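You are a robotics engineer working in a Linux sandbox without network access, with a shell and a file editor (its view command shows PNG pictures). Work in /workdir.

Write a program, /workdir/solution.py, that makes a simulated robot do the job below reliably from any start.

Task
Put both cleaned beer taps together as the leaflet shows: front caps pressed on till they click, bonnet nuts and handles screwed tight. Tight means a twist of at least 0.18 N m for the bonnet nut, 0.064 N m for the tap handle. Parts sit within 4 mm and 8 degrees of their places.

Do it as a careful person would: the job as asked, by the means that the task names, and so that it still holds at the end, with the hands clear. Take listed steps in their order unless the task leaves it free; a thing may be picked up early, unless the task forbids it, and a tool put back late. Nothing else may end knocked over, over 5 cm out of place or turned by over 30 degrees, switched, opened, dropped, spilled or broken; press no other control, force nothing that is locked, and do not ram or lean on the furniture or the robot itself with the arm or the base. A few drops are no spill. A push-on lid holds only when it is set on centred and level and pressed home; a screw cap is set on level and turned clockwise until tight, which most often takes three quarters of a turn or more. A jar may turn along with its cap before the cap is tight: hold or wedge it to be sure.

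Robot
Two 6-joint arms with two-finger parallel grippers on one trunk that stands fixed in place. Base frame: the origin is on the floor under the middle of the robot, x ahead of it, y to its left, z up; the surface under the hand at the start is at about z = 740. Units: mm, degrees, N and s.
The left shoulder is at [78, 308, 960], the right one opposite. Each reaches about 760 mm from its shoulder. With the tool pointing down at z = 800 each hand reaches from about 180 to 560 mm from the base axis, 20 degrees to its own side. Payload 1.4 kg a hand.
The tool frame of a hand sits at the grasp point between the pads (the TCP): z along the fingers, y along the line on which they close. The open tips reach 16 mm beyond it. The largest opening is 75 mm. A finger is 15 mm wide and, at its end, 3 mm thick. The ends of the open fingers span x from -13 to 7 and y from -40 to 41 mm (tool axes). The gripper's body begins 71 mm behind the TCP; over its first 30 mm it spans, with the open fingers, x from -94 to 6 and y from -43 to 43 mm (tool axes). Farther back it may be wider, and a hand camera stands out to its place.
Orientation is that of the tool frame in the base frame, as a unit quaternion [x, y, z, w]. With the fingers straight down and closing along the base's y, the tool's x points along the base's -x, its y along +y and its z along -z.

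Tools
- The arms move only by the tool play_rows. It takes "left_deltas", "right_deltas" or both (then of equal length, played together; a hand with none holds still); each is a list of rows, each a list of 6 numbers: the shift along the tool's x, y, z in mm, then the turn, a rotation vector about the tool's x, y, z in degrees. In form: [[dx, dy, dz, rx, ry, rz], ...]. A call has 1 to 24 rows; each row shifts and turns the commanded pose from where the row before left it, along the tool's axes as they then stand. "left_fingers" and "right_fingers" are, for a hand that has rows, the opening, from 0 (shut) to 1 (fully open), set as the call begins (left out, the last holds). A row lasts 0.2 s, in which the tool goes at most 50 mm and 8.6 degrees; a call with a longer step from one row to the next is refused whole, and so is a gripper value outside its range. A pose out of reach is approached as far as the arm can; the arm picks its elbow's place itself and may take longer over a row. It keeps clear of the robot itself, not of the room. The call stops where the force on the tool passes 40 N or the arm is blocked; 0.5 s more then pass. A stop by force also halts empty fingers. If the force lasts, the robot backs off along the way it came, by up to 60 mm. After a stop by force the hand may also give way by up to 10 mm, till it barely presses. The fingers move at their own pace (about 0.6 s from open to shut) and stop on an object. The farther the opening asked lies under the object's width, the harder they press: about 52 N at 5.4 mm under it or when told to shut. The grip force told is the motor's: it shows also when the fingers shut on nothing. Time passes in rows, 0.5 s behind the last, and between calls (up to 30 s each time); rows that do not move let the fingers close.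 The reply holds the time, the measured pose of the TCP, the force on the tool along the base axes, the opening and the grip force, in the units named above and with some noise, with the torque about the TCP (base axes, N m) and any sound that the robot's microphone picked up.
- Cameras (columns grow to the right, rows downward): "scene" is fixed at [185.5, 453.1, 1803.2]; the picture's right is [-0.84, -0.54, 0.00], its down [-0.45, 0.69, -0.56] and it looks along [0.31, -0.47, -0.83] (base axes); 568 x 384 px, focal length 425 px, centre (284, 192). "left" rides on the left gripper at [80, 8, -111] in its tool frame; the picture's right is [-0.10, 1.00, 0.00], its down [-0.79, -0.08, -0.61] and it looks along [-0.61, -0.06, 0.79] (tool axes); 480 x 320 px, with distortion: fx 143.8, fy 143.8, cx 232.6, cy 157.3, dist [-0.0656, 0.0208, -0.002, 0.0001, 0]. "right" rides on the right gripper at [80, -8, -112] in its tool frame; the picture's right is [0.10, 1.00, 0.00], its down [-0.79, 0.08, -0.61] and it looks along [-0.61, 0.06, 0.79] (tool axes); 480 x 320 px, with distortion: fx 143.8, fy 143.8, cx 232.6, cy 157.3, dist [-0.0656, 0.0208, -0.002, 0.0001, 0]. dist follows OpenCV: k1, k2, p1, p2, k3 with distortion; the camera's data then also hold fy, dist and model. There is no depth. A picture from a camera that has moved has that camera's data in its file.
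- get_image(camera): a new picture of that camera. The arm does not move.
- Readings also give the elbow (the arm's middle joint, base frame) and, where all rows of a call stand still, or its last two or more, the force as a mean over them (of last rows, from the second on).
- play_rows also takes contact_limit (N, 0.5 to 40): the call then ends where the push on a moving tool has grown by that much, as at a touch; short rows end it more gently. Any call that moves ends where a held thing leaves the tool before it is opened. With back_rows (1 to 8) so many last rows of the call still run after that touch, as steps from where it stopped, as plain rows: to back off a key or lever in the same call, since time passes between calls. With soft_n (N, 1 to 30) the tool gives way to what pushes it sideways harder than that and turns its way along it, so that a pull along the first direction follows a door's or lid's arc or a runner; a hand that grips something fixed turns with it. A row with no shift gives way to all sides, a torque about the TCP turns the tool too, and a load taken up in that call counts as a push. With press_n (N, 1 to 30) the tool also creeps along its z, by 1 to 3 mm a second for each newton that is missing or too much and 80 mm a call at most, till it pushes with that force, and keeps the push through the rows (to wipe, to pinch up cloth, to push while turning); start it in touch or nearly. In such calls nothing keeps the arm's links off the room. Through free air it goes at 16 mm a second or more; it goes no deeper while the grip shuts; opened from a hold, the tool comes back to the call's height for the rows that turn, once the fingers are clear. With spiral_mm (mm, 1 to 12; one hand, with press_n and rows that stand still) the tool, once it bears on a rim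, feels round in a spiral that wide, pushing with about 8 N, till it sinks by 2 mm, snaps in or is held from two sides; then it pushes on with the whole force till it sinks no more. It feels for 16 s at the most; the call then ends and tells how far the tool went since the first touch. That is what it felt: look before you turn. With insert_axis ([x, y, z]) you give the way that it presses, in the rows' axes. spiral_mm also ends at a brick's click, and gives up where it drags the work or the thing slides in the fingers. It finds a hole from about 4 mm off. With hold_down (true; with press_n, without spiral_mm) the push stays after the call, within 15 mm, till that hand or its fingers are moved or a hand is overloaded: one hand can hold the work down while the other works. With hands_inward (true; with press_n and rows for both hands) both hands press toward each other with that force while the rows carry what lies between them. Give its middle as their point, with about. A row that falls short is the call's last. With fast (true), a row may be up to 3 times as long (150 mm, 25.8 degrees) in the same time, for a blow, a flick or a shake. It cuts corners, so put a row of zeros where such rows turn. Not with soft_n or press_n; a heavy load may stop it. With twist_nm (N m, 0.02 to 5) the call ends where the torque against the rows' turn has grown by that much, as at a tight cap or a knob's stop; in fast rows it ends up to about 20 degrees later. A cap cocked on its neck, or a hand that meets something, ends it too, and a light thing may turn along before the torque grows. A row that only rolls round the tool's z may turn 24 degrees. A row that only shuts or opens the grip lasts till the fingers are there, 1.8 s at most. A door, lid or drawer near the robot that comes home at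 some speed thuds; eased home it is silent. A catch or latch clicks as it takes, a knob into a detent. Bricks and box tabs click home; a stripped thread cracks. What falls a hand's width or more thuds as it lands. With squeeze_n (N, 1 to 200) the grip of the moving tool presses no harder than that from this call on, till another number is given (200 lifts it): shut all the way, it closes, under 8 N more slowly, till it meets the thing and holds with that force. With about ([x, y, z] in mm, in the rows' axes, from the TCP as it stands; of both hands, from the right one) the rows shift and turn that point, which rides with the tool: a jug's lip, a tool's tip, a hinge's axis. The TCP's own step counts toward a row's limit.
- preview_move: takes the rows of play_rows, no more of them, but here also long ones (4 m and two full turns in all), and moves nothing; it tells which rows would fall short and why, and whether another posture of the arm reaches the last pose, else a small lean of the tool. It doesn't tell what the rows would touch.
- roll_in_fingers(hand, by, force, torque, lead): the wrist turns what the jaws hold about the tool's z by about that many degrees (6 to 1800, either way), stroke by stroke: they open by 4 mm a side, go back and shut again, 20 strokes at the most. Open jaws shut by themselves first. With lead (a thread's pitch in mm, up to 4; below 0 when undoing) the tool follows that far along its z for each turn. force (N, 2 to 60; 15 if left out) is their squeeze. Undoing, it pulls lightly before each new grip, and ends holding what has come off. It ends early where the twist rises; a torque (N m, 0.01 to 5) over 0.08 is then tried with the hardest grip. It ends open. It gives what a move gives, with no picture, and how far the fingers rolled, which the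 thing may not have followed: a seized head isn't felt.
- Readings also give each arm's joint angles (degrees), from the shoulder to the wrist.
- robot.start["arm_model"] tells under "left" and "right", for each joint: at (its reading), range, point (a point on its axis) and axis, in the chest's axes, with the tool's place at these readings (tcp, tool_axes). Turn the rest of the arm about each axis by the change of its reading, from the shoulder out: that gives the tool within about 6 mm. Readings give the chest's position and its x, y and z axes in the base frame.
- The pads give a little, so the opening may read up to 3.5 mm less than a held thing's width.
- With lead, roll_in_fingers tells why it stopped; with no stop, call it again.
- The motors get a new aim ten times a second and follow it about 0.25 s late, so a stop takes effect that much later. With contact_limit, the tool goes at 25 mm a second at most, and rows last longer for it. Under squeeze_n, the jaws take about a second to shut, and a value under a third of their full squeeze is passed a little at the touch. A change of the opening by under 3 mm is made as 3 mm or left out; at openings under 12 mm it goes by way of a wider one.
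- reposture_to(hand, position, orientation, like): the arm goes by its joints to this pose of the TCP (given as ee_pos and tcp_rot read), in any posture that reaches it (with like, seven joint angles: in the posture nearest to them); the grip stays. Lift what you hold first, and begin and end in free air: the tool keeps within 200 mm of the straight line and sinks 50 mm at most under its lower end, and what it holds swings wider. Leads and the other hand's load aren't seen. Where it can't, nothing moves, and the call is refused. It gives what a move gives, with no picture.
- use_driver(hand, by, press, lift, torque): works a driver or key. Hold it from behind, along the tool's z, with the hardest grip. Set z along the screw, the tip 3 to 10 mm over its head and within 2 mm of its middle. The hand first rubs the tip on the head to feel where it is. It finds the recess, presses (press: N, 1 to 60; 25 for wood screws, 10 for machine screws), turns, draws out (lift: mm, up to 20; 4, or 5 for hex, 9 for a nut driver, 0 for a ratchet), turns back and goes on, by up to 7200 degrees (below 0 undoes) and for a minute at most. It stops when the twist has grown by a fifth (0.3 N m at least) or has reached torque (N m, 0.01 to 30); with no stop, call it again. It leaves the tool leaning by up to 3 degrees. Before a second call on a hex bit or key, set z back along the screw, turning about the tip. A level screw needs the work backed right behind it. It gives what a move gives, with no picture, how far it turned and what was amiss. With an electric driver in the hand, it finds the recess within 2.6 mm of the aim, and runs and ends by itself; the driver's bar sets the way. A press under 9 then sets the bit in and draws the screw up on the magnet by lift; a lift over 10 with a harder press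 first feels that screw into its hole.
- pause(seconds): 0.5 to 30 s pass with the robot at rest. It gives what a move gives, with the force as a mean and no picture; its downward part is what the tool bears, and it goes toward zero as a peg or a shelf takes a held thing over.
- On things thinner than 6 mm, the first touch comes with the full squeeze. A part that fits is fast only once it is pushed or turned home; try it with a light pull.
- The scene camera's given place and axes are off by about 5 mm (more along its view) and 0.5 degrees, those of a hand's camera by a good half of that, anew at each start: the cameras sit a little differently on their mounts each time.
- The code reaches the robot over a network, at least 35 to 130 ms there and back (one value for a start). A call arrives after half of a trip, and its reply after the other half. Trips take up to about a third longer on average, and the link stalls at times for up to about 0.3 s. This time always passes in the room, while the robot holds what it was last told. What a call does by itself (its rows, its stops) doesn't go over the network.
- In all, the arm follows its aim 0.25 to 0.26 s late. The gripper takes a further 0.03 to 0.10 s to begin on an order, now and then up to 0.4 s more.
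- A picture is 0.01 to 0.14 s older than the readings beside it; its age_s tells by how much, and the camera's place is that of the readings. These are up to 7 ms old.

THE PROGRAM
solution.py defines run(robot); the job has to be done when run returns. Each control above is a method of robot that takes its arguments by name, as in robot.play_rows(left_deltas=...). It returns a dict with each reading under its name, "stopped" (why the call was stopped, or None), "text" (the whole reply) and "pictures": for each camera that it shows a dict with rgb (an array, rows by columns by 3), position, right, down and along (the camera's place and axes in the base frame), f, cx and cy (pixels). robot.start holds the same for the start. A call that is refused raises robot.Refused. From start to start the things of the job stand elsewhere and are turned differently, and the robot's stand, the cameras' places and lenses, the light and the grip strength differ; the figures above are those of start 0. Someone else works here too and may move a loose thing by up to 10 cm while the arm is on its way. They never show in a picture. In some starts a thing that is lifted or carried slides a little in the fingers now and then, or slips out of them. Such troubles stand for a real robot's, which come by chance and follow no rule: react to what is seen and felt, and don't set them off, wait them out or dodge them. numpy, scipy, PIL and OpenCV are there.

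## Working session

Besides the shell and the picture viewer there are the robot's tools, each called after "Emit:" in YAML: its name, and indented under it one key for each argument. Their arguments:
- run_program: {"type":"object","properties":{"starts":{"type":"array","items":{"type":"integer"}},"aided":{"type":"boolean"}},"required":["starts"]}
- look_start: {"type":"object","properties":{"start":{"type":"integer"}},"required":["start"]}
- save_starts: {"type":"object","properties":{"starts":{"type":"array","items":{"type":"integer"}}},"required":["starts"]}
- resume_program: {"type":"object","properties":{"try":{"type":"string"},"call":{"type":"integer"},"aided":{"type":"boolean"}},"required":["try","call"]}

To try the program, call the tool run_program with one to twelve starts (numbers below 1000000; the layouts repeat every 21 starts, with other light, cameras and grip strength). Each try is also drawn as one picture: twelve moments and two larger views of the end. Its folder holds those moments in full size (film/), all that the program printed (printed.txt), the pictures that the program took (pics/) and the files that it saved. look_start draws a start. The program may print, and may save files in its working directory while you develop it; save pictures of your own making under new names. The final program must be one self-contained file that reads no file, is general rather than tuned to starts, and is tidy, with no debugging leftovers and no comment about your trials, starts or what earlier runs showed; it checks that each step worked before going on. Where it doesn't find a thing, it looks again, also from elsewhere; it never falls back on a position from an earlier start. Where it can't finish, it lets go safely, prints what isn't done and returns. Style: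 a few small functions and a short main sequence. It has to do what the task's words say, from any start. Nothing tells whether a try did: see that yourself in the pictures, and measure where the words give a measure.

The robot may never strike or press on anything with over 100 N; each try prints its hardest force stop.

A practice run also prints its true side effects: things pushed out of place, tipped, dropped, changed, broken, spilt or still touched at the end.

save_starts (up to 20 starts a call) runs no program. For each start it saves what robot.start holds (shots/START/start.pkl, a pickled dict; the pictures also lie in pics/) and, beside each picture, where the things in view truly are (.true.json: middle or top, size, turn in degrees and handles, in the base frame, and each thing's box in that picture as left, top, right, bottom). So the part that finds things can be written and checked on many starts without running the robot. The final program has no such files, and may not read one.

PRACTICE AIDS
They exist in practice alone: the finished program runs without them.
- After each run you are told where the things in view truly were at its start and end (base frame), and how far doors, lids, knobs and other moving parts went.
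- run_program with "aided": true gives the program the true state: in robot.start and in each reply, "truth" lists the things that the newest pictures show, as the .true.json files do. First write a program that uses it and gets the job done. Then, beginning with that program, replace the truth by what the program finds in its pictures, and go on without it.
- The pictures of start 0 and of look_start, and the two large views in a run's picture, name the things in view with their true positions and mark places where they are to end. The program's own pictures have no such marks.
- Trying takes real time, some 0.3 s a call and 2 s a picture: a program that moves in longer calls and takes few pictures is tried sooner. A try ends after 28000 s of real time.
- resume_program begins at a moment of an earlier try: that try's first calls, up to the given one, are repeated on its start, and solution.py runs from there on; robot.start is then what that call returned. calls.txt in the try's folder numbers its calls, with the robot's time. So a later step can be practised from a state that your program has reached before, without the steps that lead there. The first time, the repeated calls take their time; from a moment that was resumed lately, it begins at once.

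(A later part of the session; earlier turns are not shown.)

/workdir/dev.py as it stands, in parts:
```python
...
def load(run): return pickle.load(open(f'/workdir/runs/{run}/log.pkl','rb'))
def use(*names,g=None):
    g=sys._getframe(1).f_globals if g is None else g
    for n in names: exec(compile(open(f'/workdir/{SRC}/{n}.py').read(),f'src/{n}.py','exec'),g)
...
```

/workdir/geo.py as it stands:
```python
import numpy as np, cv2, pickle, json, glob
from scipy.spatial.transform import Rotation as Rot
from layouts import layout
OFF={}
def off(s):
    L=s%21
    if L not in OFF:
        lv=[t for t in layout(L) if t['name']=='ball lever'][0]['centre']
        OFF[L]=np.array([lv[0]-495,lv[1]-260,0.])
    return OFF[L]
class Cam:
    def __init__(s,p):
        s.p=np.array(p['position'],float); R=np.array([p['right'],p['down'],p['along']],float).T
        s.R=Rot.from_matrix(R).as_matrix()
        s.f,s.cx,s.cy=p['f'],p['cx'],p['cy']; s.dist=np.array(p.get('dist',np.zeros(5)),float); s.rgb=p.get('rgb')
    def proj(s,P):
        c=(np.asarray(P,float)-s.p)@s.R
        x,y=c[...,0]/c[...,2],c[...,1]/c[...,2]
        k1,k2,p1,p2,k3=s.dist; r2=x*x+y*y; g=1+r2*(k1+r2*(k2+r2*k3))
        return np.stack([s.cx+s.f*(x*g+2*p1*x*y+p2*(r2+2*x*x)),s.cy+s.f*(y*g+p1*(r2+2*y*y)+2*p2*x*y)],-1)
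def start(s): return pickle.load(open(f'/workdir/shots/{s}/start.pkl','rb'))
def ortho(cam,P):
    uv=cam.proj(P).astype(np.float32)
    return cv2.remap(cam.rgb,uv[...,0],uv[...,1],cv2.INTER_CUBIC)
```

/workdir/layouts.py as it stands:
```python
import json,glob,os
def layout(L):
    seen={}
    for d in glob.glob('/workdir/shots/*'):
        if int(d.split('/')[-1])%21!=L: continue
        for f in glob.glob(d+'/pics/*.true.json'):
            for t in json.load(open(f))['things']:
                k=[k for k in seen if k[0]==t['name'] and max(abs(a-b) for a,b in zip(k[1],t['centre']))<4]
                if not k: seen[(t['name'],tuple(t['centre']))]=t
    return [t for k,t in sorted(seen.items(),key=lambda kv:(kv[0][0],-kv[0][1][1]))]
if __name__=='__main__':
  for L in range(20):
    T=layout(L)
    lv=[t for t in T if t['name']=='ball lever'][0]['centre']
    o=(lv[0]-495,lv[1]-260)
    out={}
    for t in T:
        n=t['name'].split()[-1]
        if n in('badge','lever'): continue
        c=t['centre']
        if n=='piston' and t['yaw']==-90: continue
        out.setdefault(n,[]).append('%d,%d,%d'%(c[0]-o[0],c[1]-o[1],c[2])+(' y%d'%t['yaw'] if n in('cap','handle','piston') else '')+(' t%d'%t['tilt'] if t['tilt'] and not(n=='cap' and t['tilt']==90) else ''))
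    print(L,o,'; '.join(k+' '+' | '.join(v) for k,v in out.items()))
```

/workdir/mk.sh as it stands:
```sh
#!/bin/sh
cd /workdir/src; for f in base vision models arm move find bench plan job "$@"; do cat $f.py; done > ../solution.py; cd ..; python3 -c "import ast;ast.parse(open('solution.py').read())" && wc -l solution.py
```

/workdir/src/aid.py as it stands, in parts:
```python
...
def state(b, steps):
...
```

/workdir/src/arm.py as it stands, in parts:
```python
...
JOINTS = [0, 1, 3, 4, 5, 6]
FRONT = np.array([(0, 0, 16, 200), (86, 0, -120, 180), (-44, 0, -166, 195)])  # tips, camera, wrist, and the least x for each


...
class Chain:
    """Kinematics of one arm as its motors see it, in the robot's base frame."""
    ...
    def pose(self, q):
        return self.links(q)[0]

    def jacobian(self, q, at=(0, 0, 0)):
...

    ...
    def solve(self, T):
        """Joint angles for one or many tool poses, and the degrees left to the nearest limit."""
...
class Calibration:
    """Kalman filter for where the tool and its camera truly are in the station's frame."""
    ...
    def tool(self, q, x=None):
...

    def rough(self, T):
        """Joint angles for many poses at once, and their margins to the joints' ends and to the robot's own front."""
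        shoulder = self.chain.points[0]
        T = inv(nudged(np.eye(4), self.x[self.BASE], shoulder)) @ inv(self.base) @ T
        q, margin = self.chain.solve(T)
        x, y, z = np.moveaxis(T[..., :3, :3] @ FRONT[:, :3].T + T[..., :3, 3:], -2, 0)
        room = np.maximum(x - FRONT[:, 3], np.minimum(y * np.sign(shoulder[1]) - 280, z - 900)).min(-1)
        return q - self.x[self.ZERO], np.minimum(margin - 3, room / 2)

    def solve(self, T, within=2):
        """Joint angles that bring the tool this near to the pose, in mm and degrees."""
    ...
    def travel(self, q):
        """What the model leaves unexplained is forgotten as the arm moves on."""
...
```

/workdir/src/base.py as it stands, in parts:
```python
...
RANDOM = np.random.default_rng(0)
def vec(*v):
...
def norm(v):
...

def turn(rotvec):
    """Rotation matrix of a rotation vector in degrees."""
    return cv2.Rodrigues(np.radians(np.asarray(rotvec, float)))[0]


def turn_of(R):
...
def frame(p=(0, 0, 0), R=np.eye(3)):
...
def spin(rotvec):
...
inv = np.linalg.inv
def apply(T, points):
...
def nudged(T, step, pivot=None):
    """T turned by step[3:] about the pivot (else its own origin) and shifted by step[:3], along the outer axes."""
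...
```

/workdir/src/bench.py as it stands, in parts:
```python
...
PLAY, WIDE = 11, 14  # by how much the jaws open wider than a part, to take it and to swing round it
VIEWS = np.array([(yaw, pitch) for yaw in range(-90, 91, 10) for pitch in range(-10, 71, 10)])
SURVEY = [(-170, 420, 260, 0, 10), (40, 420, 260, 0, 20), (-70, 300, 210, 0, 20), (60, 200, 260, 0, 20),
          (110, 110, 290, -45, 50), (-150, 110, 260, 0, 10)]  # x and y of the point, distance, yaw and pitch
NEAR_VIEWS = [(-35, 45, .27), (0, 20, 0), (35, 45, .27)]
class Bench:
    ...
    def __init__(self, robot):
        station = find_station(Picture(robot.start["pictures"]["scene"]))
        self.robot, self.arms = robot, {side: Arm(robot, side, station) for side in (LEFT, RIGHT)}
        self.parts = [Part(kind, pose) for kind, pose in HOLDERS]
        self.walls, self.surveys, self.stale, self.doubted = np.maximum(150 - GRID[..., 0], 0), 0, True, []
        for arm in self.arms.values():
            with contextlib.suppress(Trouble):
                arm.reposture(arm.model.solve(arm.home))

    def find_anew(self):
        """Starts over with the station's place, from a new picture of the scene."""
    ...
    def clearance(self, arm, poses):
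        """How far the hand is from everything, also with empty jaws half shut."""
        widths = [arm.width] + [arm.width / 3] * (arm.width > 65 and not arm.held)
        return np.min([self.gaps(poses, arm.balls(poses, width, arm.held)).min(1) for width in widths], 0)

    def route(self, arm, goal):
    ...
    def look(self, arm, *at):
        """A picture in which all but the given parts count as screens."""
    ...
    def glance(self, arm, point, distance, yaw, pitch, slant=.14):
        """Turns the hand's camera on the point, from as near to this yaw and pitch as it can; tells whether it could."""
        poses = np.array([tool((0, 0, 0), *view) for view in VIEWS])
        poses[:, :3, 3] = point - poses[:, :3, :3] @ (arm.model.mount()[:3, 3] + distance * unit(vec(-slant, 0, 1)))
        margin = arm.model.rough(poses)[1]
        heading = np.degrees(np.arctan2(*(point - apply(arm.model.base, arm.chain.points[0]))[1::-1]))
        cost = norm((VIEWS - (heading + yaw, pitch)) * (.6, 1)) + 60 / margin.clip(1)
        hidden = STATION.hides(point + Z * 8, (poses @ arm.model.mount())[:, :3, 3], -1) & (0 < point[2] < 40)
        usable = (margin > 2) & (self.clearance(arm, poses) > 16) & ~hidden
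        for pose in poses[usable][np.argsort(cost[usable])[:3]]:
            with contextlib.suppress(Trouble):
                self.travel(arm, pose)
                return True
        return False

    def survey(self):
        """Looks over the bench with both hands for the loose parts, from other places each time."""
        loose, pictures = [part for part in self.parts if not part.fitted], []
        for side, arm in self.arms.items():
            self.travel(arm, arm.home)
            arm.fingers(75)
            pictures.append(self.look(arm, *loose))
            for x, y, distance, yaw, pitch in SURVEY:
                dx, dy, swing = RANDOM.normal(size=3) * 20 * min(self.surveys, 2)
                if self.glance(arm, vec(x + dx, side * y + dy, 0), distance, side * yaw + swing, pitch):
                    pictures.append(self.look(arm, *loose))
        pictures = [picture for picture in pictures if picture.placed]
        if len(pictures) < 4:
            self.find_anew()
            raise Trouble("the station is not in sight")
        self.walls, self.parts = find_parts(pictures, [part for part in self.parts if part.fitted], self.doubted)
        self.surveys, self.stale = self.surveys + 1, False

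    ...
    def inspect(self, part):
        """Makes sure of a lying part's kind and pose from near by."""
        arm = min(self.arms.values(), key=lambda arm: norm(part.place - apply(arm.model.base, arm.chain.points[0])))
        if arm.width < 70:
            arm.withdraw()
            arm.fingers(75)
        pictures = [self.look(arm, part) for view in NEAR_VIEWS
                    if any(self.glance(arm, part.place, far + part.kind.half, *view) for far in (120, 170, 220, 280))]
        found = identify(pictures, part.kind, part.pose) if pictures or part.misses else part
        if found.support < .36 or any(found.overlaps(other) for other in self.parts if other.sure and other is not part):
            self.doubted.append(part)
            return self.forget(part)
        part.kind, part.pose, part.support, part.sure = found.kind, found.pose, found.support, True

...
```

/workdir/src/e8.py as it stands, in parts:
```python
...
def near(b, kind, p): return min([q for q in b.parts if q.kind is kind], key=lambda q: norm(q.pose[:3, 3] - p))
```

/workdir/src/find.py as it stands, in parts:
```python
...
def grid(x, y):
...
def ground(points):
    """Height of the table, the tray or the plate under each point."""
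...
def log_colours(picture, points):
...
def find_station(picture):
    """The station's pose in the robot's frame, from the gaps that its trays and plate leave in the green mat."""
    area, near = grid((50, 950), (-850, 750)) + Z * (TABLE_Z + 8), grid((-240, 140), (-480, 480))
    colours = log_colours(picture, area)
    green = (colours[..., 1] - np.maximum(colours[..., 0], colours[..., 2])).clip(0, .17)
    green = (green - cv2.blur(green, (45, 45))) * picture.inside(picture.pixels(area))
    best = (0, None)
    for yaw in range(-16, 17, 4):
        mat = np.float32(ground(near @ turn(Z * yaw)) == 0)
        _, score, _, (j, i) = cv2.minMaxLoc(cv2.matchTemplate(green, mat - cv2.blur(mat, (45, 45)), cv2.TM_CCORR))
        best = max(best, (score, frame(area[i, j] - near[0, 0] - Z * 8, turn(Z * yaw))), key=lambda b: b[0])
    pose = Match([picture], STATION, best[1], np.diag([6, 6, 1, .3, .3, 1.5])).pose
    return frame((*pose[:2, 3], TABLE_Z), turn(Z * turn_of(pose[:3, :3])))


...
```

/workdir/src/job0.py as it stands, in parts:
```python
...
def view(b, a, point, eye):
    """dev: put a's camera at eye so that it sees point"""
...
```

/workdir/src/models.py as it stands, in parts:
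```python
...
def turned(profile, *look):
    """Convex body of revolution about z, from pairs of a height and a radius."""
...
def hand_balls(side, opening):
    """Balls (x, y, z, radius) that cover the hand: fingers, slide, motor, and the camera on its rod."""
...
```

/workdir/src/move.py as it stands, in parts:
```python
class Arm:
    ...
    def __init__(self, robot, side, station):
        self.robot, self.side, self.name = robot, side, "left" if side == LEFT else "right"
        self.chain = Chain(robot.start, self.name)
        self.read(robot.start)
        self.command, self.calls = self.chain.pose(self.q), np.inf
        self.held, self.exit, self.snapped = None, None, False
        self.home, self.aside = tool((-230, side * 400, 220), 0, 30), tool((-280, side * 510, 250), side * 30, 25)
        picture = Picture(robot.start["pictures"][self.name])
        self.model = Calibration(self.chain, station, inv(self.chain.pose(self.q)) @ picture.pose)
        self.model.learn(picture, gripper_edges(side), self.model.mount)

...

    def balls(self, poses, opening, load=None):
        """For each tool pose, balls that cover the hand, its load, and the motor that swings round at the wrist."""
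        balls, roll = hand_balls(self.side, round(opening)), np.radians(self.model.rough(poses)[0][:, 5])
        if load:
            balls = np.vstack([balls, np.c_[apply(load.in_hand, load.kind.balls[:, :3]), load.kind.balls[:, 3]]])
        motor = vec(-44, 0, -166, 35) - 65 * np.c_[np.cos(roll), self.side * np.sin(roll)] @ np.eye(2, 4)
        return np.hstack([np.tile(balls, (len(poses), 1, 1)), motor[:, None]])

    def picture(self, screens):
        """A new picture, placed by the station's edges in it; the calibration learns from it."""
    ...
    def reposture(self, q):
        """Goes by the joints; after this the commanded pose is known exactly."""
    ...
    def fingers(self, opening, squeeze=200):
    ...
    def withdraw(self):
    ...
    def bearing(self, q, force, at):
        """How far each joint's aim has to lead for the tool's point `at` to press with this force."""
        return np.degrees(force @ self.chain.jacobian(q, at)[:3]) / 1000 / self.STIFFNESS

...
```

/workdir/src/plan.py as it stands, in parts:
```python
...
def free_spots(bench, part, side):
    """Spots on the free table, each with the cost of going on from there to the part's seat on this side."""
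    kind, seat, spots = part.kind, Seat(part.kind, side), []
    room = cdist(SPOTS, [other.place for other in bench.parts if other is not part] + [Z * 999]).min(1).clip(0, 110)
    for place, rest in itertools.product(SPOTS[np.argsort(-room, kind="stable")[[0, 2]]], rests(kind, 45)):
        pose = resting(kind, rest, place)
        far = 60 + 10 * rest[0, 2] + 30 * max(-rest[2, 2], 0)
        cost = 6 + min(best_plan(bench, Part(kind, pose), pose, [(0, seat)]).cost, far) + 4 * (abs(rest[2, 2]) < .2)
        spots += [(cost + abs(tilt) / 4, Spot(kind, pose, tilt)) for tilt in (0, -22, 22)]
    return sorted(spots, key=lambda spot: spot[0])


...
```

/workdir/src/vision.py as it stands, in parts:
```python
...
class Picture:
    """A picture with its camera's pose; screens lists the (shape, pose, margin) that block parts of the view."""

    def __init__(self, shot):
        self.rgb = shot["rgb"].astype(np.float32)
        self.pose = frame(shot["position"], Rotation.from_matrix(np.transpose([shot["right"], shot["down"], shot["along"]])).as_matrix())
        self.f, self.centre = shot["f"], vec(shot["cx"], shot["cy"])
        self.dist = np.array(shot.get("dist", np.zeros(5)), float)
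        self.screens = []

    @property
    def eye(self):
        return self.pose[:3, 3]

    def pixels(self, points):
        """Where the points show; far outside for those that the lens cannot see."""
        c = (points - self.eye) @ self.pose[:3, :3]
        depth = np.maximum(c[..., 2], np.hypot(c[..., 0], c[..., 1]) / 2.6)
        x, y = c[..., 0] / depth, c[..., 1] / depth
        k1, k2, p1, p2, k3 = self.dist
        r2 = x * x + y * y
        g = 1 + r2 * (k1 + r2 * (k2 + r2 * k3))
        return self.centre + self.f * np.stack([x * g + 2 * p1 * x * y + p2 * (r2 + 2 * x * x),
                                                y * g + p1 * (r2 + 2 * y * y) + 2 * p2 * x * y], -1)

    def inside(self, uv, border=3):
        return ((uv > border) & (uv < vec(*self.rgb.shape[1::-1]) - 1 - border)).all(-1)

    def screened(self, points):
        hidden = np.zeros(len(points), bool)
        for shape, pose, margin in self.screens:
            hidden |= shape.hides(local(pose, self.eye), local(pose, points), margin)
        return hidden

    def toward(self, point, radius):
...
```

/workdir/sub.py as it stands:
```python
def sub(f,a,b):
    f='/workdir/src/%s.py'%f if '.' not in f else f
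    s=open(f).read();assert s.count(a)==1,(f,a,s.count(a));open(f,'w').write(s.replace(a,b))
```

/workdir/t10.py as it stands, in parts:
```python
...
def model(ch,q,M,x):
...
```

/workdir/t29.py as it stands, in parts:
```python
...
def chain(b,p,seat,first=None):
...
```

View /workdir/pics/a.png

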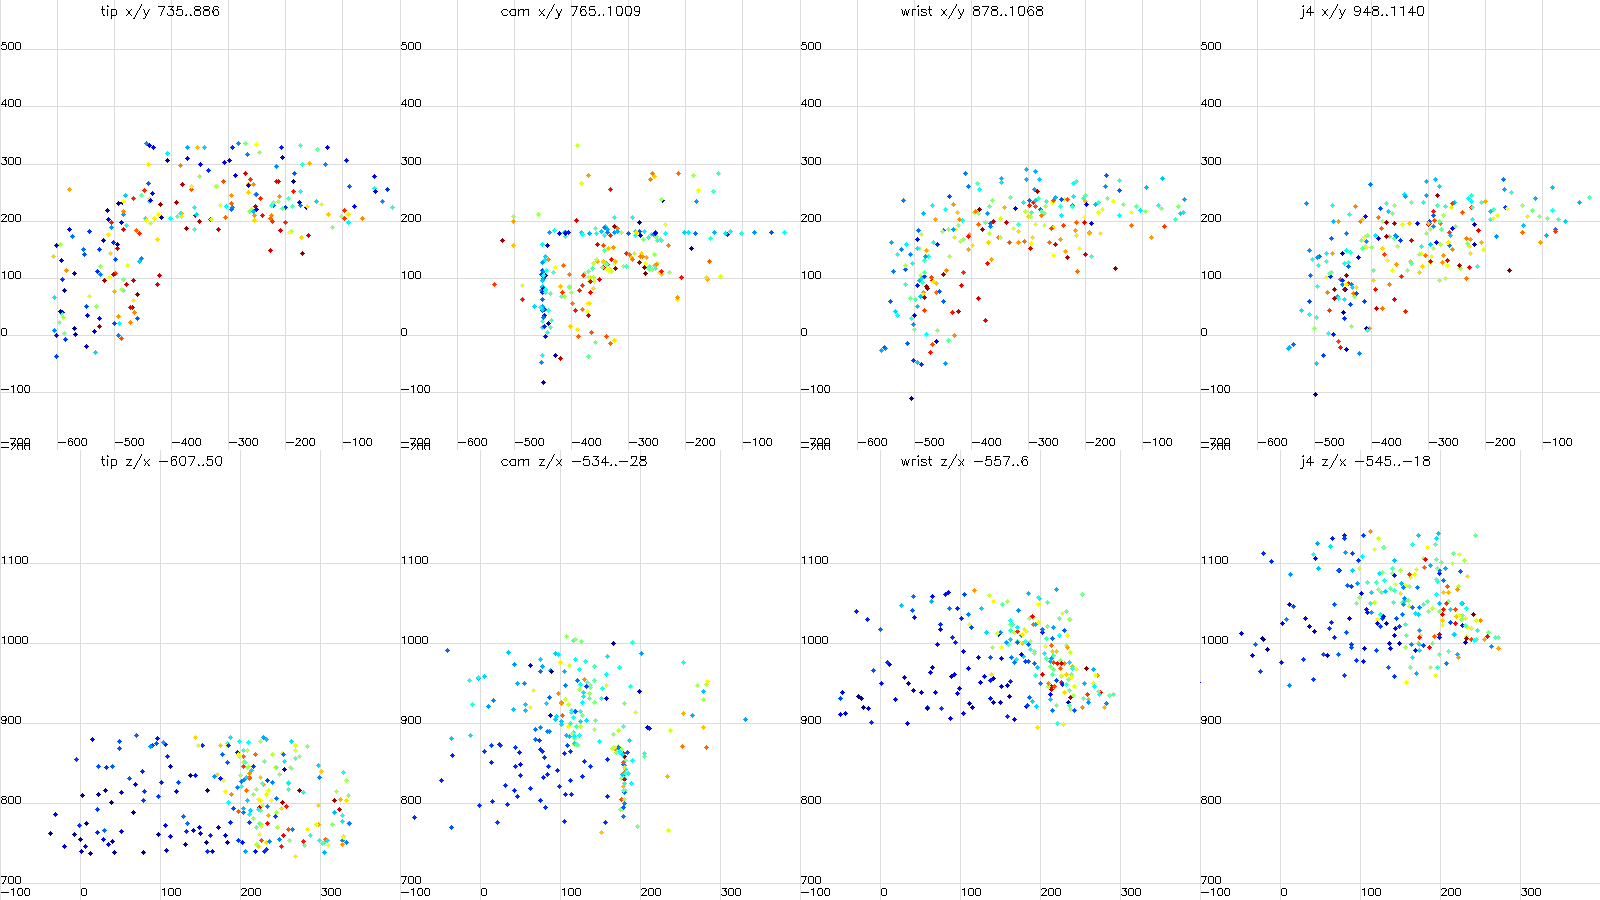

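```bash
cd /workdir; export OMP_NUM_THREADS=1 OPENBLAS_NUM_THREADS=1; cat > t108.py <<'E'
from dev import *
use('base','vision','models','arm')
from scipy.optimize import least_squares
D,S=pickle.load(open('cache/body.pkl','rb'));st=pickle.load(open('runs/042_start20/probe.pkl','rb'))[1];ch=Chain(st,'right')
B=np.array([(86,-8,-120),(-44,0,-166),(-44,0,-120),(-10,0,-75),(-80,0,-75),(0,0,-25),(0,0,8),(30,-5,-120),(-44,0,-220)],float)
P=np.einsum('nij,kj->nki',D[:,:3,:3],B)+D[:,None,:3,3]
def gaps(v,P):
    x0,y0,z0,z1,R=v[:5];r=v[5:]
    d=np.stack([P[...,0]-x0,abs(P[...,1])-y0,np.maximum(P[...,2]-z1,z0-P[...,2])],-1)
    box=norm(d.clip(0))+d.max(-1).clip(None,0);cyl=np.maximum(norm((P-S)[...,:2])-R,np.maximum(z1-P[...,2],P[...,2]-1050))
    return np.stack([box,cyl],-1)-r[:,None]
v0=np.r_[150,420,800,850,45,30,45,45,45,45,30,10,20,50]
f=least_squares(lambda v:np.r_[gaps(v,P).min((1,2)),(v-v0)*.03],v0,loss='soft_l1',f_scale=3);v=f.x;g=gaps(v,P);m=g.min((1,2))
print(v.round());print(np.percentile(m,[0,2,10,25,50,75,90,98,100]).round())
k=g.reshape(len(g),-1).argmin(1);import collections;print(sorted(collections.Counter(zip((k//2).tolist(),(k%2).tolist())).items()))
for i in np.argsort(-m)[:14]: print(m[i].round(),k[i]//2,k[i]%2,D[i,:3,3].round(),P[i,0].round(),P[i,1].round(),ch.solve(D[i])[0].round())
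E
python3 t108.py
```

```text
[154. 423. 795. 851.  46.  26. -34.  62.  67.  77.  52.  10.  32.   4.]
[-34. -28. -12.  -3.   0.   3.   8.  13.  16.]
[((0, 0), 91), ((0, 1), 44), ((2, 1), 2), ((3, 0), 43), ((3, 1), 3), ((4, 0), 19), ((5, 0), 33), ((7, 0), 1)]
16.0 0 0 [ 188. -497.  875.] [  69. -412.  894.] [ 114. -444. 1020.] [-69. -34. 162.  10.  67. -21.]
15.0 3 0 [ 144. -501.  850.] [  64. -486.  973.] [ 186. -427.  999.] [-45. -15. 154.  25. 105. -64.]
14.0 5 0 [  49. -467.  884.] [ -41. -419.  992.] [  87. -418. 1044.] [-77. -41. 155.  46.  93. -67.]
14.0 5 0 [ 205. -230.  867.] [ 174. -331.  971.] [ 228. -223. 1037.] [ 25. -15. 143.  49.  80. -38.]
13.0 3 0 [ 233. -436.  812.] [ 200. -501.  941.] [ 225. -369.  970.] [-23.  -7. 156.  21.  96. -96.]
13.0 0 1 [  96. -510.  896.] [  88. -381.  967.] [  85. -479. 1065.] [-82. -26. 145.  36.  91.  11.]
12.0 0 1 [  -6. -483.  871.] [   5. -365.  959.] [ -30. -471. 1040.] [-118.  -17.  144.   38.   78.   -9.]
12.0 4 0 [ 173. -505.  847.] [  89. -534.  965.] [ 172. -429. 1001.] [-49. -19. 156.  22.  92. -91.]
12.0 4 0 [ 215. -475.  859.] [ 279. -370.  941.] [ 158. -397. 1001.] [-45. -33. 164.  19. 109. 106.]
12.0 3 0 [ 224. -190.  820.] [ 180. -285.  925.] [ 220. -171.  991.] [ 39.  -5. 148.  27.  89. -26.]
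11.0 5 0 [ 205. -305.  867.] [ 202. -390.  988.] [ 187. -260. 1032.] [ 17. -30. 153.  52.  92. -74.]
11.0 0 1 [ 197. -204.  877.] [ 144. -304.  972.] [ 198. -203. 1049.] [ 35. -24. 146.  44.  84. -22.]
11.0 0 1 [ 263. -306.  870.] [ 137. -269.  939.] [ 228. -298. 1038.] [  1. -27. 152.  30.  98.  20.]
10.0 4 0 [ 110. -490.  884.] [  43. -393.  975.] [ 179. -368.  984.] [-30. -26. 165.  21. 138. -35.]
```

```bash
cd /workdir; export OMP_NUM_THREADS=1 OPENBLAS_NUM_THREADS=1; cat > t108.py <<'E'
from dev import *
use('base','vision','models','arm')
from scipy.optimize import least_squares
D,S=pickle.load(open('cache/body.pkl','rb'));st=pickle.load(open('runs/042_start20/probe.pkl','rb'))[1];ch=Chain(st,'right')
def gaps(v):
    x0,y0,z0,z1,R=v[:5];B=v[5:].reshape(-1,4);P=np.einsum('nij,kj->nki',D[:,:3,:3],B[:,:3])+D[:,None,:3,3]
    d=np.stack([P[...,0]-x0,abs(P[...,1])-y0,np.maximum(P[...,2]-z1,z0-P[...,2])],-1)
    box=norm(d.clip(0))+d.max(-1).clip(None,0);cyl=np.maximum(norm((P-S)[...,:2])-R,np.maximum(z1-P[...,2],P[...,2]-1050))
    return np.stack([box,cyl],-1)-B[:,3:]
import collections
rng=np.random.default_rng(0);res=[]
for trial in range(40):
    B=np.array([(86,-8,-120,28),(-44,0,-110,50),(-44,30,-70,50),(-44,-30,-70,50),(0,0,-15,40)],float);B[1:,:3]+=rng.normal(size=(4,3))*15
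    v0=np.r_[152,422,800,850,45,B.ravel()]
    f=least_squares(lambda v:np.r_[gaps(v).min((1,2)),(v-v0)*.03],v0,loss='soft_l1',f_scale=2);res.append((f.cost,f.x))
for c,v in sorted(res,key=lambda r:r[0])[:3]:
    g=gaps(v);m=g.min((1,2));print(round(c),v[:5].round(),v[5:].reshape(-1,4).round().tolist());print(np.percentile(m,[0,2,10,25,50,75,90,98,100]).round())
    k=g.reshape(len(g),-1).argmin(1);print(sorted(collections.Counter(zip((k//2).tolist(),(k%2).tolist())).items()))
E
python3 t108.py
```

```text
907 [156. 425. 792. 852.  48.] [[88.0, -8.0, -121.0, 23.0], [-56.0, -2.0, -67.0, 77.0], [-0.0, 53.0, -53.0, 21.0], [-13.0, -39.0, -23.0, 34.0], [-2.0, 29.0, 7.0, 26.0]]
[-15. -10.  -4.  -2.   0.   2.   5.  10.  18.]
[((0, 0), 92), ((0, 1), 48), ((1, 0), 30), ((2, 0), 28), ((3, 0), 15), ((4, 0), 23)]
1067 [159. 428. 791. 855.  52.] [[87.0, -8.0, -121.0, 20.0], [-60.0, -1.0, -69.0, 73.0], [-1.0, 52.0, -54.0, 19.0], [-14.0, -38.0, -49.0, 36.0], [-19.0, 0.0, -11.0, 52.0]]
[-25. -14.  -5.  -2.   0.   2.   5.  10.  20.]
[((0, 0), 91), ((0, 1), 48), ((1, 0), 22), ((2, 0), 28), ((3, 0), 8), ((4, 0), 39)]
1080 [156. 426. 791. 851.  49.] [[88.0, -8.0, -120.0, 23.0], [-75.0, 8.0, -106.0, 72.0], [-9.0, 45.0, -52.0, 31.0], [-39.0, -15.0, -40.0, 70.0], [0.0, 32.0, 12.0, 21.0]]
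[-20. -13.  -6.  -3.   0.   2.   5.  12.  21.]
[((0, 0), 92), ((0, 1), 47), ((1, 0), 7), ((1, 1), 2), ((2, 0), 34), ((3, 0), 35), ((4, 0), 19)]
```

```bash
cd /workdir; export OMP_NUM_THREADS=1 OPENBLAS_NUM_THREADS=1; cat > t108.py <<'E'
from dev import *
use('base','vision','models','arm')
from scipy.optimize import least_squares
D,S=pickle.load(open('cache/body.pkl','rb'))
def gaps(v,B):
    x0,y0,z0,z1,R=v[:5];P=np.einsum('nij,kj->nki',D[:,:3,:3],B[:,:3])+D[:,None,:3,3]
    d=np.stack([P[...,0]-x0,abs(P[...,1])-y0,np.maximum(P[...,2]-z1,z0-P[...,2])],-1)
    box=d.max(-1);cyl=np.maximum(norm((P-S)[...,:2])-R,np.maximum(z1-P[...,2],P[...,2]-1050))
    if len(v)>5: box=norm(d.clip(0))+d.max(-1).clip(None,0)-v[5]
    return np.stack([box,cyl],-1)-B[:,3:]
import collections
for B in (hand_balls(-1,75),np.array([(86,-8,-120,17),(-44,0,-120,30)]+[(x,y*s,z,r) for s in(1,-1) for x,y,z,r in((0,39,10,7),(-2,48,-55,12),(-82,48,-57,12))],float)):
  for v0 in (np.r_[160,432,790,860,55],np.r_[150,420,800,850,55,12]):
    f=least_squares(lambda v:np.r_[gaps(v,B).min((1,2)),(v-v0)*.01],v0,loss='soft_l1',f_scale=2);v=f.x
    g=gaps(v,B);m=g.min((1,2));print(round(f.cost),v.round(),np.percentile(m,[0,2,10,25,50,75,90,98,100]).round())
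    k=g.reshape(len(g),-1).argmin(1)
    for i in np.argsort(-m)[:3]: print('  ',m[i].round(),B[k[i]//2],k[i]%2,apply(D[i],B[k[i]//2,:3]).round())
E
python3 t108.py
```

```text
1259 [164. 433. 795. 859.  53.] [-40. -12.  -6.  -2.   0.   2.   5.  12.  18.]
   18.0 [  86.   -8. -120.   17.] 0 [  69. -412.  894.]
   15.0 [ -44.    0. -120.   30.] 0 [ -29. -477.  904.]
   15.0 [  86.   -8. -120.   17.] 1 [  88. -381.  967.]
1274 [164. 433. 793. 857.  54.   1.] [-41. -12.  -5.  -2.  -0.   3.   5.  13.  20.]
   20.0 [ -4. -33. -80.  12.] 0 [  11. -466.  853.]
   19.0 [  86.   -8. -120.   17.] 0 [  69. -412.  894.]
   16.0 [  86.   -8. -120.   17.] 0 [  86. -403.  890.]
1428 [165. 433. 790. 860.  56.] [-16. -11.  -6.  -3.   0.   4.   9.  14.  17.]
   17.0 [  86.   -8. -120.   17.] 0 [  69. -412.  894.]
   16.0 [ -2. -48. -55.  12.] 0 [ 194. -431.  833.]
   16.0 [ -2.  48. -55.  12.] 0 [ 193. -177.  878.]
1383 [150. 419. 800. 852.  56.  16.] [-16. -11.  -6.  -3.  -0.   3.   7.  13.  21.]
   21.0 [-82.  48. -57.  12.] 0 [ 127. -165.  901.]
   20.0 [ -2.  48. -55.  12.] 0 [ 133. -455.  882.]
   18.0 [ -2. -48. -55.  12.] 0 [ 194. -431.  833.]
```

```bash
cd /workdir; export OMP_NUM_THREADS=1 OPENBLAS_NUM_THREADS=1; cat > e.py <<'E'
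from sub import sub
# --- robot body
sub('arm', "FRONT = np.array([(0, 0, 16, 200), (86, 0, -120, 180), (-44, 0, -166, 195)])  # tips, camera, wrist, and the least x for each\n",
'''TRUNK = np.array([(174, 442, 869), (124, 364, 1500)])  # how far the robot's beam and shoulders reach ahead, aside and up
BULK = np.array([(86, 0, -120, 17), (-44, 0, -120, 32)] + [(x, way * y, z, radius) for way in (1, -1)
                for x, y, z, radius in ((0, 39, 10, 7), (-2, 48, -55, 12), (-82, 48, -57, 12))])  # the hand's outermost balls
''')
sub('arm', '''    def rough(self, T):
        """Joint angles for many poses at once, and their margins to the joints' ends and to the robot's own front."""
        shoulder = self.chain.points[0]
        T = inv(nudged(np.eye(4), self.x[self.BASE], shoulder)) @ inv(self.base) @ T
        q, margin = self.chain.solve(T)
        x, y, z = np.moveaxis(T[..., :3, :3] @ FRONT[:, :3].T + T[..., :3, 3:], -2, 0)
        room = np.maximum(x - FRONT[:, 3], np.minimum(y * np.sign(shoulder[1]) - 280, z - 900)).min(-1)
        return q - self.x[self.ZERO], np.minimum(margin - 3, room / 2)
''', '''    @property
    def station(self):
        """The station's pose in the robot's frame."""
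        return inv(self.base @ nudged(np.eye(4), self.x[self.BASE], self.chain.points[0]))

    def room(self, T):
        """How far the hand is from the robot itself in each pose."""
        T = self.station @ T
        x, y, z = np.moveaxis(T[..., :3, :3] @ BULK[:, :3].T + T[..., :3, 3:], -2, 0)
        gaps = np.minimum(*(np.max([x - ahead, abs(y) - aside, z - up], 0) for ahead, aside, up in TRUNK))
        return (gaps - BULK[:, 3]).min(-1)

    def rough(self, T):
        """Joint angles for many poses at once, and their margins to the joints' ends and to the robot itself."""
        q, margin = self.chain.solve(self.station @ T)
        return q - self.x[self.ZERO], np.minimum(margin - 3, self.room(T) / 2 + 1)
''')
# --- parking
sub('move', "        self.home, self.aside = tool((-230, side * 400, 220), 0, 30), tool((-280, side * 510, 250), side * 30, 25)\n", "")
sub('move', '''    def balls(self, poses, opening, load=None):''', '''    @property
    def shoulder(self):
        return apply(self.model.base, self.chain.points[0])

    @property
    def aside(self):
        """A pose out of the way, toward the table's near corner on the arm's own side."""
        shoulder, corner = self.chain.points[0], apply(self.model.station, (-280, self.side * 510, 0))
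        yaw = self.side * np.clip(self.side * heading(corner - shoulder), 30, 90)
        return self.model.base @ tool(shoulder + turn(Z * yaw) @ vec(290, 0, 75), yaw, 25)

    def balls(self, poses, opening, load=None):''')
sub('move', "np.degrees(force @ self.chain.jacobian(q, at)[:3])", "np.degrees(force @ self.model.base[:3, :3] @ self.chain.jacobian(q, at)[:3])")
sub('base', '''def turn(rotvec):''', '''def heading(v):
    return np.degrees(np.arctan2(v[1], v[0]))


def turn(rotvec):''')
# --- bench
sub('bench', "for yaw in range(-90, 91, 10) for pitch in range(-10, 71, 10)])", "for yaw in range(-130, 131, 10) for pitch in range(-20, 71, 10)])")
sub('bench', '''SURVEY = [(-170, 420, 260, 0, 10), (40, 420, 260, 0, 20), (-70, 300, 210, 0, 20), (60, 200, 260, 0, 20),
          (110, 110, 290, -45, 50), (-150, 110, 260, 0, 10)]''', '''SURVEY = [(-140, 400, 345, 0, 30), (-170, 420, 260, 0, 10), (40, 420, 260, 0, 20), (-70, 300, 210, 0, 20), (60, 200, 260, 0, 20),
          (110, 110, 290, -45, 50), (-150, 110, 260, 0, 10)]''')
sub('bench', '''        for arm in self.arms.values():
            with contextlib.suppress(Trouble):
                arm.reposture(arm.model.solve(arm.home))

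''', '\n')
sub('bench', '''        return np.min([self.gaps(poses, arm.balls(poses, width, arm.held)).min(1) for width in widths], 0)
''', '''        gaps = [self.gaps(poses, arm.balls(poses, width, arm.held)).min(1) for width in widths]
        return np.min(gaps + [arm.model.room(poses) + 15], 0)
''')
sub('bench', '''        heading = np.degrees(np.arctan2(*(point - apply(arm.model.base, arm.chain.points[0]))[1::-1]))
        cost = norm((VIEWS - (heading + yaw, pitch)) * (.6, 1)) + 60 / margin.clip(1)
''', '''        cost = norm((VIEWS - (heading(point - arm.shoulder) + yaw, pitch)) * (.6, 1)) + 60 / margin.clip(1)
''')
sub('bench', '''        for side, arm in self.arms.items():
            self.travel(arm, arm.home)
            arm.fingers(75)
            pictures.append(self.look(arm, *loose))
            for x, y, distance, yaw, pitch in SURVEY:
                dx, dy, swing = RANDOM.normal(size=3) * 20 * min(self.surveys, 2)
                if self.glance(arm, vec(x + dx, side * y + dy, 0), distance, side * yaw + swing, pitch):
                    pictures.append(self.look(arm, *loose))
''', '''        views = [(vec(x, side * y, 0), distance, side * yaw, pitch) for side in self.arms for x, y, distance, yaw, pitch in SURVEY]
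        for side, arm in self.arms.items():
            arm.withdraw()
            arm.fingers(75)
            own = [view for view in views if self.nearest(view[0], np.sign(view[0][1])) is arm]
            for point, distance, yaw, pitch in [(vec(-60, side * 200, 0), 400, 0, 30)] + own:
                dx, dy, swing = RANDOM.normal(size=3) * 20 * min(self.surveys, 2)
                if self.glance(arm, point + (dx, dy, 0), distance, yaw + swing, pitch):
                    pictures.append(self.look(arm, *loose))
''')
sub('bench', '''    def survey(self):''', '''    def nearest(self, point, side=0):
        """The arm nearest to the point; that of the given side, unless it is much farther."""
        return min(self.arms.values(), key=lambda arm: norm(point - arm.shoulder) - 100 * (arm.side == side))

    def survey(self):''')
sub('bench', "        arm = min(self.arms.values(), key=lambda arm: norm(part.place - apply(arm.model.base, arm.chain.points[0])))\n", "        arm = self.nearest(part.place)\n")
sub('plan', "    room = cdist(SPOTS, [other.place for other in bench.parts if other is not part] + [Z * 999]).min(1).clip(0, 110)\n",
'''    room = cdist(SPOTS, [other.place for other in bench.parts if other is not part] + [Z * 999]).min(1).clip(0, 110)
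    room = np.minimum(room, apply(bench.arms[side].model.station, SPOTS)[:, 0] - TRUNK[0, 0])
''')
# --- station finder
sub('find', '''    area, near = grid((50, 950), (-850, 750)) + Z * (TABLE_Z + 8), grid((-240, 140), (-480, 480))
    colours = log_colours(picture, area)
    green = (colours[..., 1] - np.maximum(colours[..., 0], colours[..., 2])).clip(0, .17)
    green = (green - cv2.blur(green, (45, 45))) * picture.inside(picture.pixels(area))
    best = (0, None)
    for yaw in range(-16, 17, 4):
        mat = np.float32(ground(near @ turn(Z * yaw)) == 0)
        _, score, _, (j, i) = cv2.minMaxLoc(cv2.matchTemplate(green, mat - cv2.blur(mat, (45, 45)), cv2.TM_CCORR))
        best = max(best, (score, frame(area[i, j] - near[0, 0] - Z * 8, turn(Z * yaw))), key=lambda b: b[0])
''', '''    ahead, near = grid((50, 950), (-850, 850)) + Z * (TABLE_Z + 8), grid((-240, 140), (-480, 480))
    mat, best = np.float32(ground(near) == 0), (-np.inf, None)
    for yaw in range(-90, 91, 5):
        area = apply(spin(Z * yaw), ahead)
        colours = log_colours(picture, area)
        green = (colours[..., 1] - np.maximum(colours[..., 0], colours[..., 2])).clip(0, .17)
        green = (green - cv2.blur(green, (45, 45))) * picture.inside(picture.pixels(area))
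        _, score, _, (j, i) = cv2.minMaxLoc(cv2.matchTemplate(green, mat - cv2.blur(mat, (45, 45)), cv2.TM_CCORR))
        best = max(best, (score, spin(Z * yaw) @ frame(ahead[i, j] - near[0, 0] - Z * 8)), key=lambda b: b[0])
''')
E
PYTHONPATH=. python3 e.py
cat > t109.py <<'E'
from dev import *
use('base','vision','models','arm','move','find')
import geo,os,sys
D,S=pickle.load(open('cache/body.pkl','rb'));st=pickle.load(open('shots/20/start.pkl','rb'))
print('body',np.percentile(Calibration(Chain(st,'right'),np.eye(4),np.eye(4)).room(D),[0,10,50,90,98,100]).round())
ml=cv2.minMaxLoc;SC=[]
def mm(a): r=ml(a);SC.append(r[1]);return r
cv2.minMaxLoc=mm
for s in sorted(map(int,os.listdir('shots')))[int(sys.argv[1])::2]:
    t=time.time();SC.clear();T=find_station(Picture(pickle.load(open(f'shots/{s}/start.pkl','rb'))['pictures']['scene']))
    O,yaw=((462.8,-322,740),-45) if s%21==20 else (geo.off(s)+(555,-100,740),0)
    sc=np.array(SC);far=abs(np.arange(-90,91,5)-yaw)>12
    print(s,(T[:2,3]-O[:2]).round().astype(int),round(turn_of(T[:3,:3])[2]-yaw,1),round(sc[far].max()/sc[~far].max(),2),end=' | ')
print(time.time()-t)
E
python3 t109.py 0 > o1.txt & python3 t109.py 1 > o2.txt; wait; cat o1.txt o2.txt
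```

```text
body [-78. -26. -12.  -3.   4.   8.]
0 [ 9 -7] 0.3 0.34 | 2 [-11   1] -0.2 0.26 | 4 [-2 -9] -0.1 0.26 | 6 [-5 -4] 0.5 0.38 | 8 [ -7 -13] -1.2 0.35 | 10 [  3 -15] -0.4 0.27 | 12 [3 1] -0.1 0.31 | 14 [ 0 14] 0.2 0.31 | 16 [-14  -4] 0.3 0.33 | 18 [-10   5] 0.2 0.28 | 20 [0 2] 0.3 0.27 | 22 [12 -5] -0.2 0.25 | 24 [ 1 -3] -0.5 0.31 | 26 [ -7 -31] -0.3 0.34 | 28 [ 6 -6] -0.0 0.27 | 30 [-2 -7] 0.1 0.29 | 32 [ 0 -3] -0.0 0.27 | 34 [13 -4] -0.2 0.32 | 36 [ 0 -5] -0.3 0.35 | 38 [11 -6] 0.3 0.27 | 40 [-1 -1] 0.3 0.28 | 62 [-5 -4] -0.4 0.26 | 104 [-11  -1] -0.0 0.29 | 146 [-12  -1] -0.0 0.29 | 1.9555604457855225
body [-78. -26. -12.  -3.   4.   8.]
1 [-15  -3] -0.1 0.39 | 3 [-29 -10] 0.0 0.43 | 5 [ 6 -1] 0.2 0.33 | 7 [-2 -2] 0.2 0.27 | 9 [-4  4] -0.1 0.28 | 11 [-3  4] 0.3 0.3 | 13 [ 9 12] 0.9 0.34 | 15 [-2  7] 0.5 0.32 | 17 [-6 -2] 0.0 0.26 | 19 [4 9] 0.2 0.24 | 21 [ 4 -5] 0.2 0.33 | 23 [ 1 -7] 0.1 0.28 | 25 [ 2 -1] -0.0 0.26 | 27 [  7 -10] 0.3 0.33 | 29 [-4  3] 0.0 0.25 | 31 [ 4 -2] -0.3 0.26 | 33 [ 2 -1] -0.1 0.29 | 35 [-13  -5] -0.1 0.23 | 37 [-3  0] 0.0 0.26 | 39 [  7 -15] -0.9 0.36 | 41 [14 -5] 0.8 0.25 | 83 [0 0] 0.0 0.28 | 125 [10 -6] 0.2 0.27 | 167 [5 5] 0.2 0.26 | 2.0497050285339355
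```

```bash
cd /workdir; cat > e.py <<'E'
from sub import sub
sub('aid', "s.truth = robot.start.get('truth', []); s.t = 0; s.O = None", "s.t = 0; s.O = None; s.yaw = 0; s.truth = robot.start.get('truth', [])\n        lv = [t for t in s.truth if t['name'] == 'ball lever' and t['centre'][2] < 795]\n        s.yaw = round((lv[0]['yaw'] + 90) / 15) * 15 if lv else 0; s.truth = s.turned(s.truth)\n    def turned(s, truth): return [dict(t, centre=turn(Z * -s.yaw) @ t['centre'], yaw=t['yaw'] - s.yaw) for t in truth]")
sub('aid', "s.truth = r.get('truth', s.truth)", "s.truth = s.turned(r['truth']) if 'truth' in r else s.truth")
sub('aid', "dict(n=REC.n, O=REC.O,", "dict(n=REC.n, O=REC.O, yaw=REC.yaw,")
sub('aid', "REC.n, REC.O = st['n'] + (now is not robot.start), st['O'];", "REC.n, REC.O, REC.yaw = st['n'] + (now is not robot.start), st['O'], st.get('yaw', 0);")
sub('aid', "        say('END')\n", "        REC.states['end'] = state(bench, steps); say('END')\n")
E
PYTHONPATH=. python3 e.py; cat src/e16.py; ./mk.sh aid e16
```

```text
STOP = 0
1822 solution.py
```

Emit:
run_program:
  starts: [20,41,62,465]
  aided: true

```text
start 20: the program ran to its end; ended at 448 s after 156 calls; force stops 0; side effects: none; picture: runs/043_start20/film.png
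truly, at the start (base frame, mm): valve piston middle [626.0, 25.0, 767.0], turned -135.0 degrees; ball lever middle [675.0, -25.0, 788.0], turned -135.0 degrees; ball washer middle [341.0, -157.0, 746.0], turned 83.0 degrees; brass collar middle [497.0, -404.0, 752.0], turned -25.0 degrees; beer badge middle [655.0, -146.0, 787.0], turned -135.0 degrees; valve piston middle [202.0, -400.0, 767.0], turned -135.0 degrees; ball lever middle [251.0, -449.0, 788.0], turned -135.0 degrees; ball washer middle [371.0, -251.0, 746.0], turned -71.0 degrees; brass collar middle [277.0, -285.0, 746.0], turned -1.0 degrees; water badge middle [231.0, -571.0, 787.0], turned -135.0 degrees; front cap middle [550.0, -54.0, 763.0], turned -141.0 degrees; bonnet nut middle [617.0, -67.0, 761.0], turned -116.0 degrees; tap handle middle [726.0, -76.0, 797.0], turned -135.0 degrees; front cap middle [214.0, -477.0, 763.0], turned -132.0 degrees; bonnet nut middle [190.0, -545.0, 761.0], turned -128.0 degrees; tap handle middle [308.0, -523.0, 761.0], turned -7.0 degrees
truly, at the end (base frame, mm): valve piston middle [626.0, 25.0, 767.0], turned -135.0 degrees; ball lever middle [675.0, -25.0, 788.0], turned -135.0 degrees; ball washer middle [341.0, -157.0, 746.0], turned 83.0 degrees; brass collar middle [497.0, -404.0, 752.0], turned -25.0 degrees; beer badge middle [655.0, -146.0, 787.0], turned -135.0 degrees; valve piston middle [202.0, -400.0, 767.0], turned -135.0 degrees; ball lever middle [251.0, -449.0, 788.0], turned -135.0 degrees; ball washer middle [371.0, -251.0, 746.0], turned -71.0 degrees; brass collar middle [277.0, -285.0, 746.0], turned -1.0 degrees; water badge middle [231.0, -571.0, 787.0], turned -135.0 degrees; front cap middle [550.0, -54.0, 763.0], turned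 -141.0 degrees; bonnet nut middle [617.0, -67.0, 761.0], turned -116.0 degrees; tap handle middle [726.0, -76.0, 797.0], turned -135.0 degrees; front cap middle [214.0, -477.0, 763.0], turned -132.0 degrees; bonnet nut middle [190.0, -545.0, 761.0], turned -128.0 degrees; tap handle middle [308.0, -523.0, 761.0], turned -7.0 degrees
Trouble: no clear way
Trouble: no clear way
Trouble: no clear way
Trouble: no clear way
Trouble: no clear way
Trouble: no clear way
Trouble: no clear way
Trouble: no clear way
Trouble: no clear way
real 641 cpu 112

start 41: the program ran to its end; ended at 122 s after 43 calls; force stops 0; side effects: none; picture: runs/043_start41/film.png
truly, at the start (base frame, mm): valve piston middle [626.0, 25.0, 767.0], turned -135.0 degrees; ball lever middle [675.0, -25.0, 788.0], turned -135.0 degrees; ball washer middle [341.0, -157.0, 746.0], turned 83.0 degrees; brass collar middle [497.0, -404.0, 752.0], turned -25.0 degrees; beer badge middle [655.0, -146.0, 787.0], turned -135.0 degrees; valve piston middle [202.0, -400.0, 767.0], turned -135.0 degrees; ball lever middle [251.0, -449.0, 788.0], turned -135.0 degrees; ball washer middle [371.0, -251.0, 746.0], turned -71.0 degrees; brass collar middle [277.0, -285.0, 746.0], turned -1.0 degrees; water badge middle [231.0, -571.0, 787.0], turned -135.0 degrees; front cap middle [550.0, -54.0, 763.0], turned -141.0 degrees; bonnet nut middle [617.0, -67.0, 761.0], turned -116.0 degrees; tap handle middle [726.0, -76.0, 797.0], turned -135.0 degrees; front cap middle [214.0, -477.0, 763.0], turned -132.0 degrees; bonnet nut middle [190.0, -545.0, 761.0], turned -128.0 degrees; tap handle middle [308.0, -523.0, 761.0], turned -7.0 degrees
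truly, at the end (base frame, mm): valve piston middle [626.0, 25.0, 767.0], turned -135.0 degrees; ball lever middle [675.0, -25.0, 788.0], turned -135.0 degrees; ball washer middle [341.0, -157.0, 746.0], turned 83.0 degrees; brass collar middle [497.0, -404.0, 752.0], turned -25.0 degrees; beer badge middle [655.0, -146.0, 787.0], turned -135.0 degrees; valve piston middle [202.0, -400.0, 767.0], turned -135.0 degrees; ball lever middle [251.0, -449.0, 788.0], turned -135.0 degrees; ball washer middle [371.0, -251.0, 746.0], turned -71.0 degrees; brass collar middle [277.0, -285.0, 746.0], turned -1.0 degrees; water badge middle [231.0, -571.0, 787.0], turned -135.0 degrees; front cap middle [550.0, -54.0, 763.0], turned -141.0 degrees; bonnet nut middle [617.0, -67.0, 761.0], turned -116.0 degrees; tap handle middle [726.0, -76.0, 797.0], turned -135.0 degrees; front cap middle [214.0, -477.0, 763.0], turned -132.0 degrees; bonnet nut middle [190.0, -545.0, 761.0], turned -128.0 degrees; tap handle middle [308.0, -523.0, 761.0], turned -7.0 degrees
real 278 cpu 35

start 62: the program ran to its end; ended at 560 s after 214 calls; force stops 0; side effects: none; picture: runs/043_start62/film.png
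truly, at the start (base frame, mm): valve piston middle [626.0, 25.0, 767.0], turned -135.0 degrees; ball lever middle [675.0, -25.0, 788.0], turned -135.0 degrees; ball washer middle [341.0, -157.0, 746.0], turned 83.0 degrees; brass collar middle [497.0, -404.0, 752.0], turned -25.0 degrees; beer badge middle [655.0, -146.0, 787.0], turned -135.0 degrees; valve piston middle [202.0, -400.0, 767.0], turned -135.0 degrees; ball lever middle [251.0, -449.0, 788.0], turned -135.0 degrees; ball washer middle [371.0, -251.0, 746.0], turned -71.0 degrees; brass collar middle [277.0, -285.0, 746.0], turned -1.0 degrees; water badge middle [231.0, -571.0, 787.0], turned -135.0 degrees; front cap middle [550.0, -54.0, 763.0], turned -141.0 degrees; bonnet nut middle [617.0, -67.0, 761.0], turned -116.0 degrees; tap handle middle [726.0, -76.0, 797.0], turned -135.0 degrees; front cap middle [214.0, -477.0, 763.0], turned -132.0 degrees; bonnet nut middle [190.0, -545.0, 761.0], turned -128.0 degrees; tap handle middle [308.0, -523.0, 761.0], turned -7.0 degrees
truly, at the end (base frame, mm): valve piston middle [626.0, 25.0, 767.0], turned -135.0 degrees; ball lever middle [675.0, -25.0, 788.0], turned -135.0 degrees; ball washer middle [341.0, -157.0, 746.0], turned 83.0 degrees; beer badge middle [655.0, -146.0, 787.0], turned -135.0 degrees; valve piston middle [202.0, -400.0, 767.0], turned -135.0 degrees; ball lever middle [251.0, -449.0, 788.0], turned -135.0 degrees; ball washer middle [371.0, -251.0, 746.0], turned -71.0 degrees; brass collar middle [277.0, -285.0, 746.0], turned -1.0 degrees; water badge middle [231.0, -571.0, 787.0], turned -135.0 degrees; front cap middle [550.0, -54.0, 763.0], turned -141.0 degrees; bonnet nut middle [617.0, -67.0, 761.0], turned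 -116.0 degrees; tap handle middle [726.0, -76.0, 797.0], turned -135.0 degrees; front cap middle [214.0, -477.0, 763.0], turned -132.0 degrees; bonnet nut middle [190.0, -545.0, 761.0], turned -128.0 degrees; tap handle middle [308.0, -523.0, 761.0], turned -7.0 degrees; leaflet middle [440.0, -688.0, 873.0], turned -139.0 degrees
Trouble: no way to get at the brass collar
Trouble: no way to get at the brass collar
Trouble: no way to get at the brass collar
Trouble: no way to get at the brass collar
Trouble: no way to get at the brass collar
Trouble: no clear way
Trouble: no way to get at the brass collar
Trouble: no way to get at the brass collar
Trouble: no way to get at the brass collar
real 806 cpu 175

start 465: the program ran to its end; ended at 273 s after 115 calls; force stops 0; side effects: none; picture: runs/043_start465/film.png
truly, at the start (base frame, mm): valve piston middle [372.0, 360.0, 767.0], turned -90.0 degrees; ball lever middle [445.0, 360.0, 788.0], turned -90.0 degrees; ball washer middle [539.0, 85.0, 752.0], turned 96.0 degrees; beer badge middle [517.0, 260.0, 787.0], turned -90.0 degrees; valve piston middle [375.0, -240.0, 767.0], turned -90.0 degrees; ball lever middle [445.0, -240.0, 788.0], turned -90.0 degrees; ball washer middle [416.0, -62.0, 746.0], turned -149.0 degrees; brass collar middle [332.0, -279.0, 756.0], turned -93.0 degrees; water badge middle [517.0, -340.0, 787.0], turned -90.0 degrees; front cap middle [420.0, 312.0, 763.0], turned -85.0 degrees; bonnet nut middle [410.0, 243.0, 761.0], turned -88.0 degrees; tap handle middle [499.0, 315.0, 761.0], turned -97.0 degrees; front cap middle [377.0, -326.0, 763.0], turned -60.0 degrees; bonnet nut middle [465.0, -292.0, 761.0], turned -127.0 degrees; tap handle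 middle [517.0, -240.0, 797.0], turned -90.0 degrees
truly, at the end (base frame, mm): valve piston middle [372.0, 360.0, 767.0], turned -90.0 degrees; ball lever middle [445.0, 360.0, 788.0], turned -90.0 degrees; ball washer middle [349.0, 32.0, 746.0], turned 63.0 degrees; brass collar middle [621.0, 333.0, 746.0], turned -155.0 degrees; beer badge middle [517.0, 260.0, 787.0], turned -90.0 degrees; valve piston middle [375.0, -240.0, 767.0], turned -90.0 degrees; ball lever middle [445.0, -240.0, 788.0], turned -90.0 degrees; ball washer middle [416.0, -62.0, 746.0], turned -149.0 degrees; brass collar middle [332.0, -279.0, 756.0], turned -93.0 degrees; water badge middle [517.0, -340.0, 787.0], turned -90.0 degrees; front cap middle [420.0, 312.0, 763.0], turned -85.0 degrees; bonnet nut middle [410.0, 243.0, 761.0], turned -88.0 degrees; tap handle middle [499.0, 315.0, 761.0], turned -97.0 degrees; front cap middle [377.0, -326.0, 763.0], turned -60.0 degrees; bonnet nut middle [465.0, -292.0, 761.0], turned -127.0 degrees; tap handle middle [517.0, -240.0, 797.0], turned -90.0 degrees
Trouble: stopped in row 11 (right hand): the held thing left the tool; the commanded pose is now the measured one
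real 479 cpu 67
```

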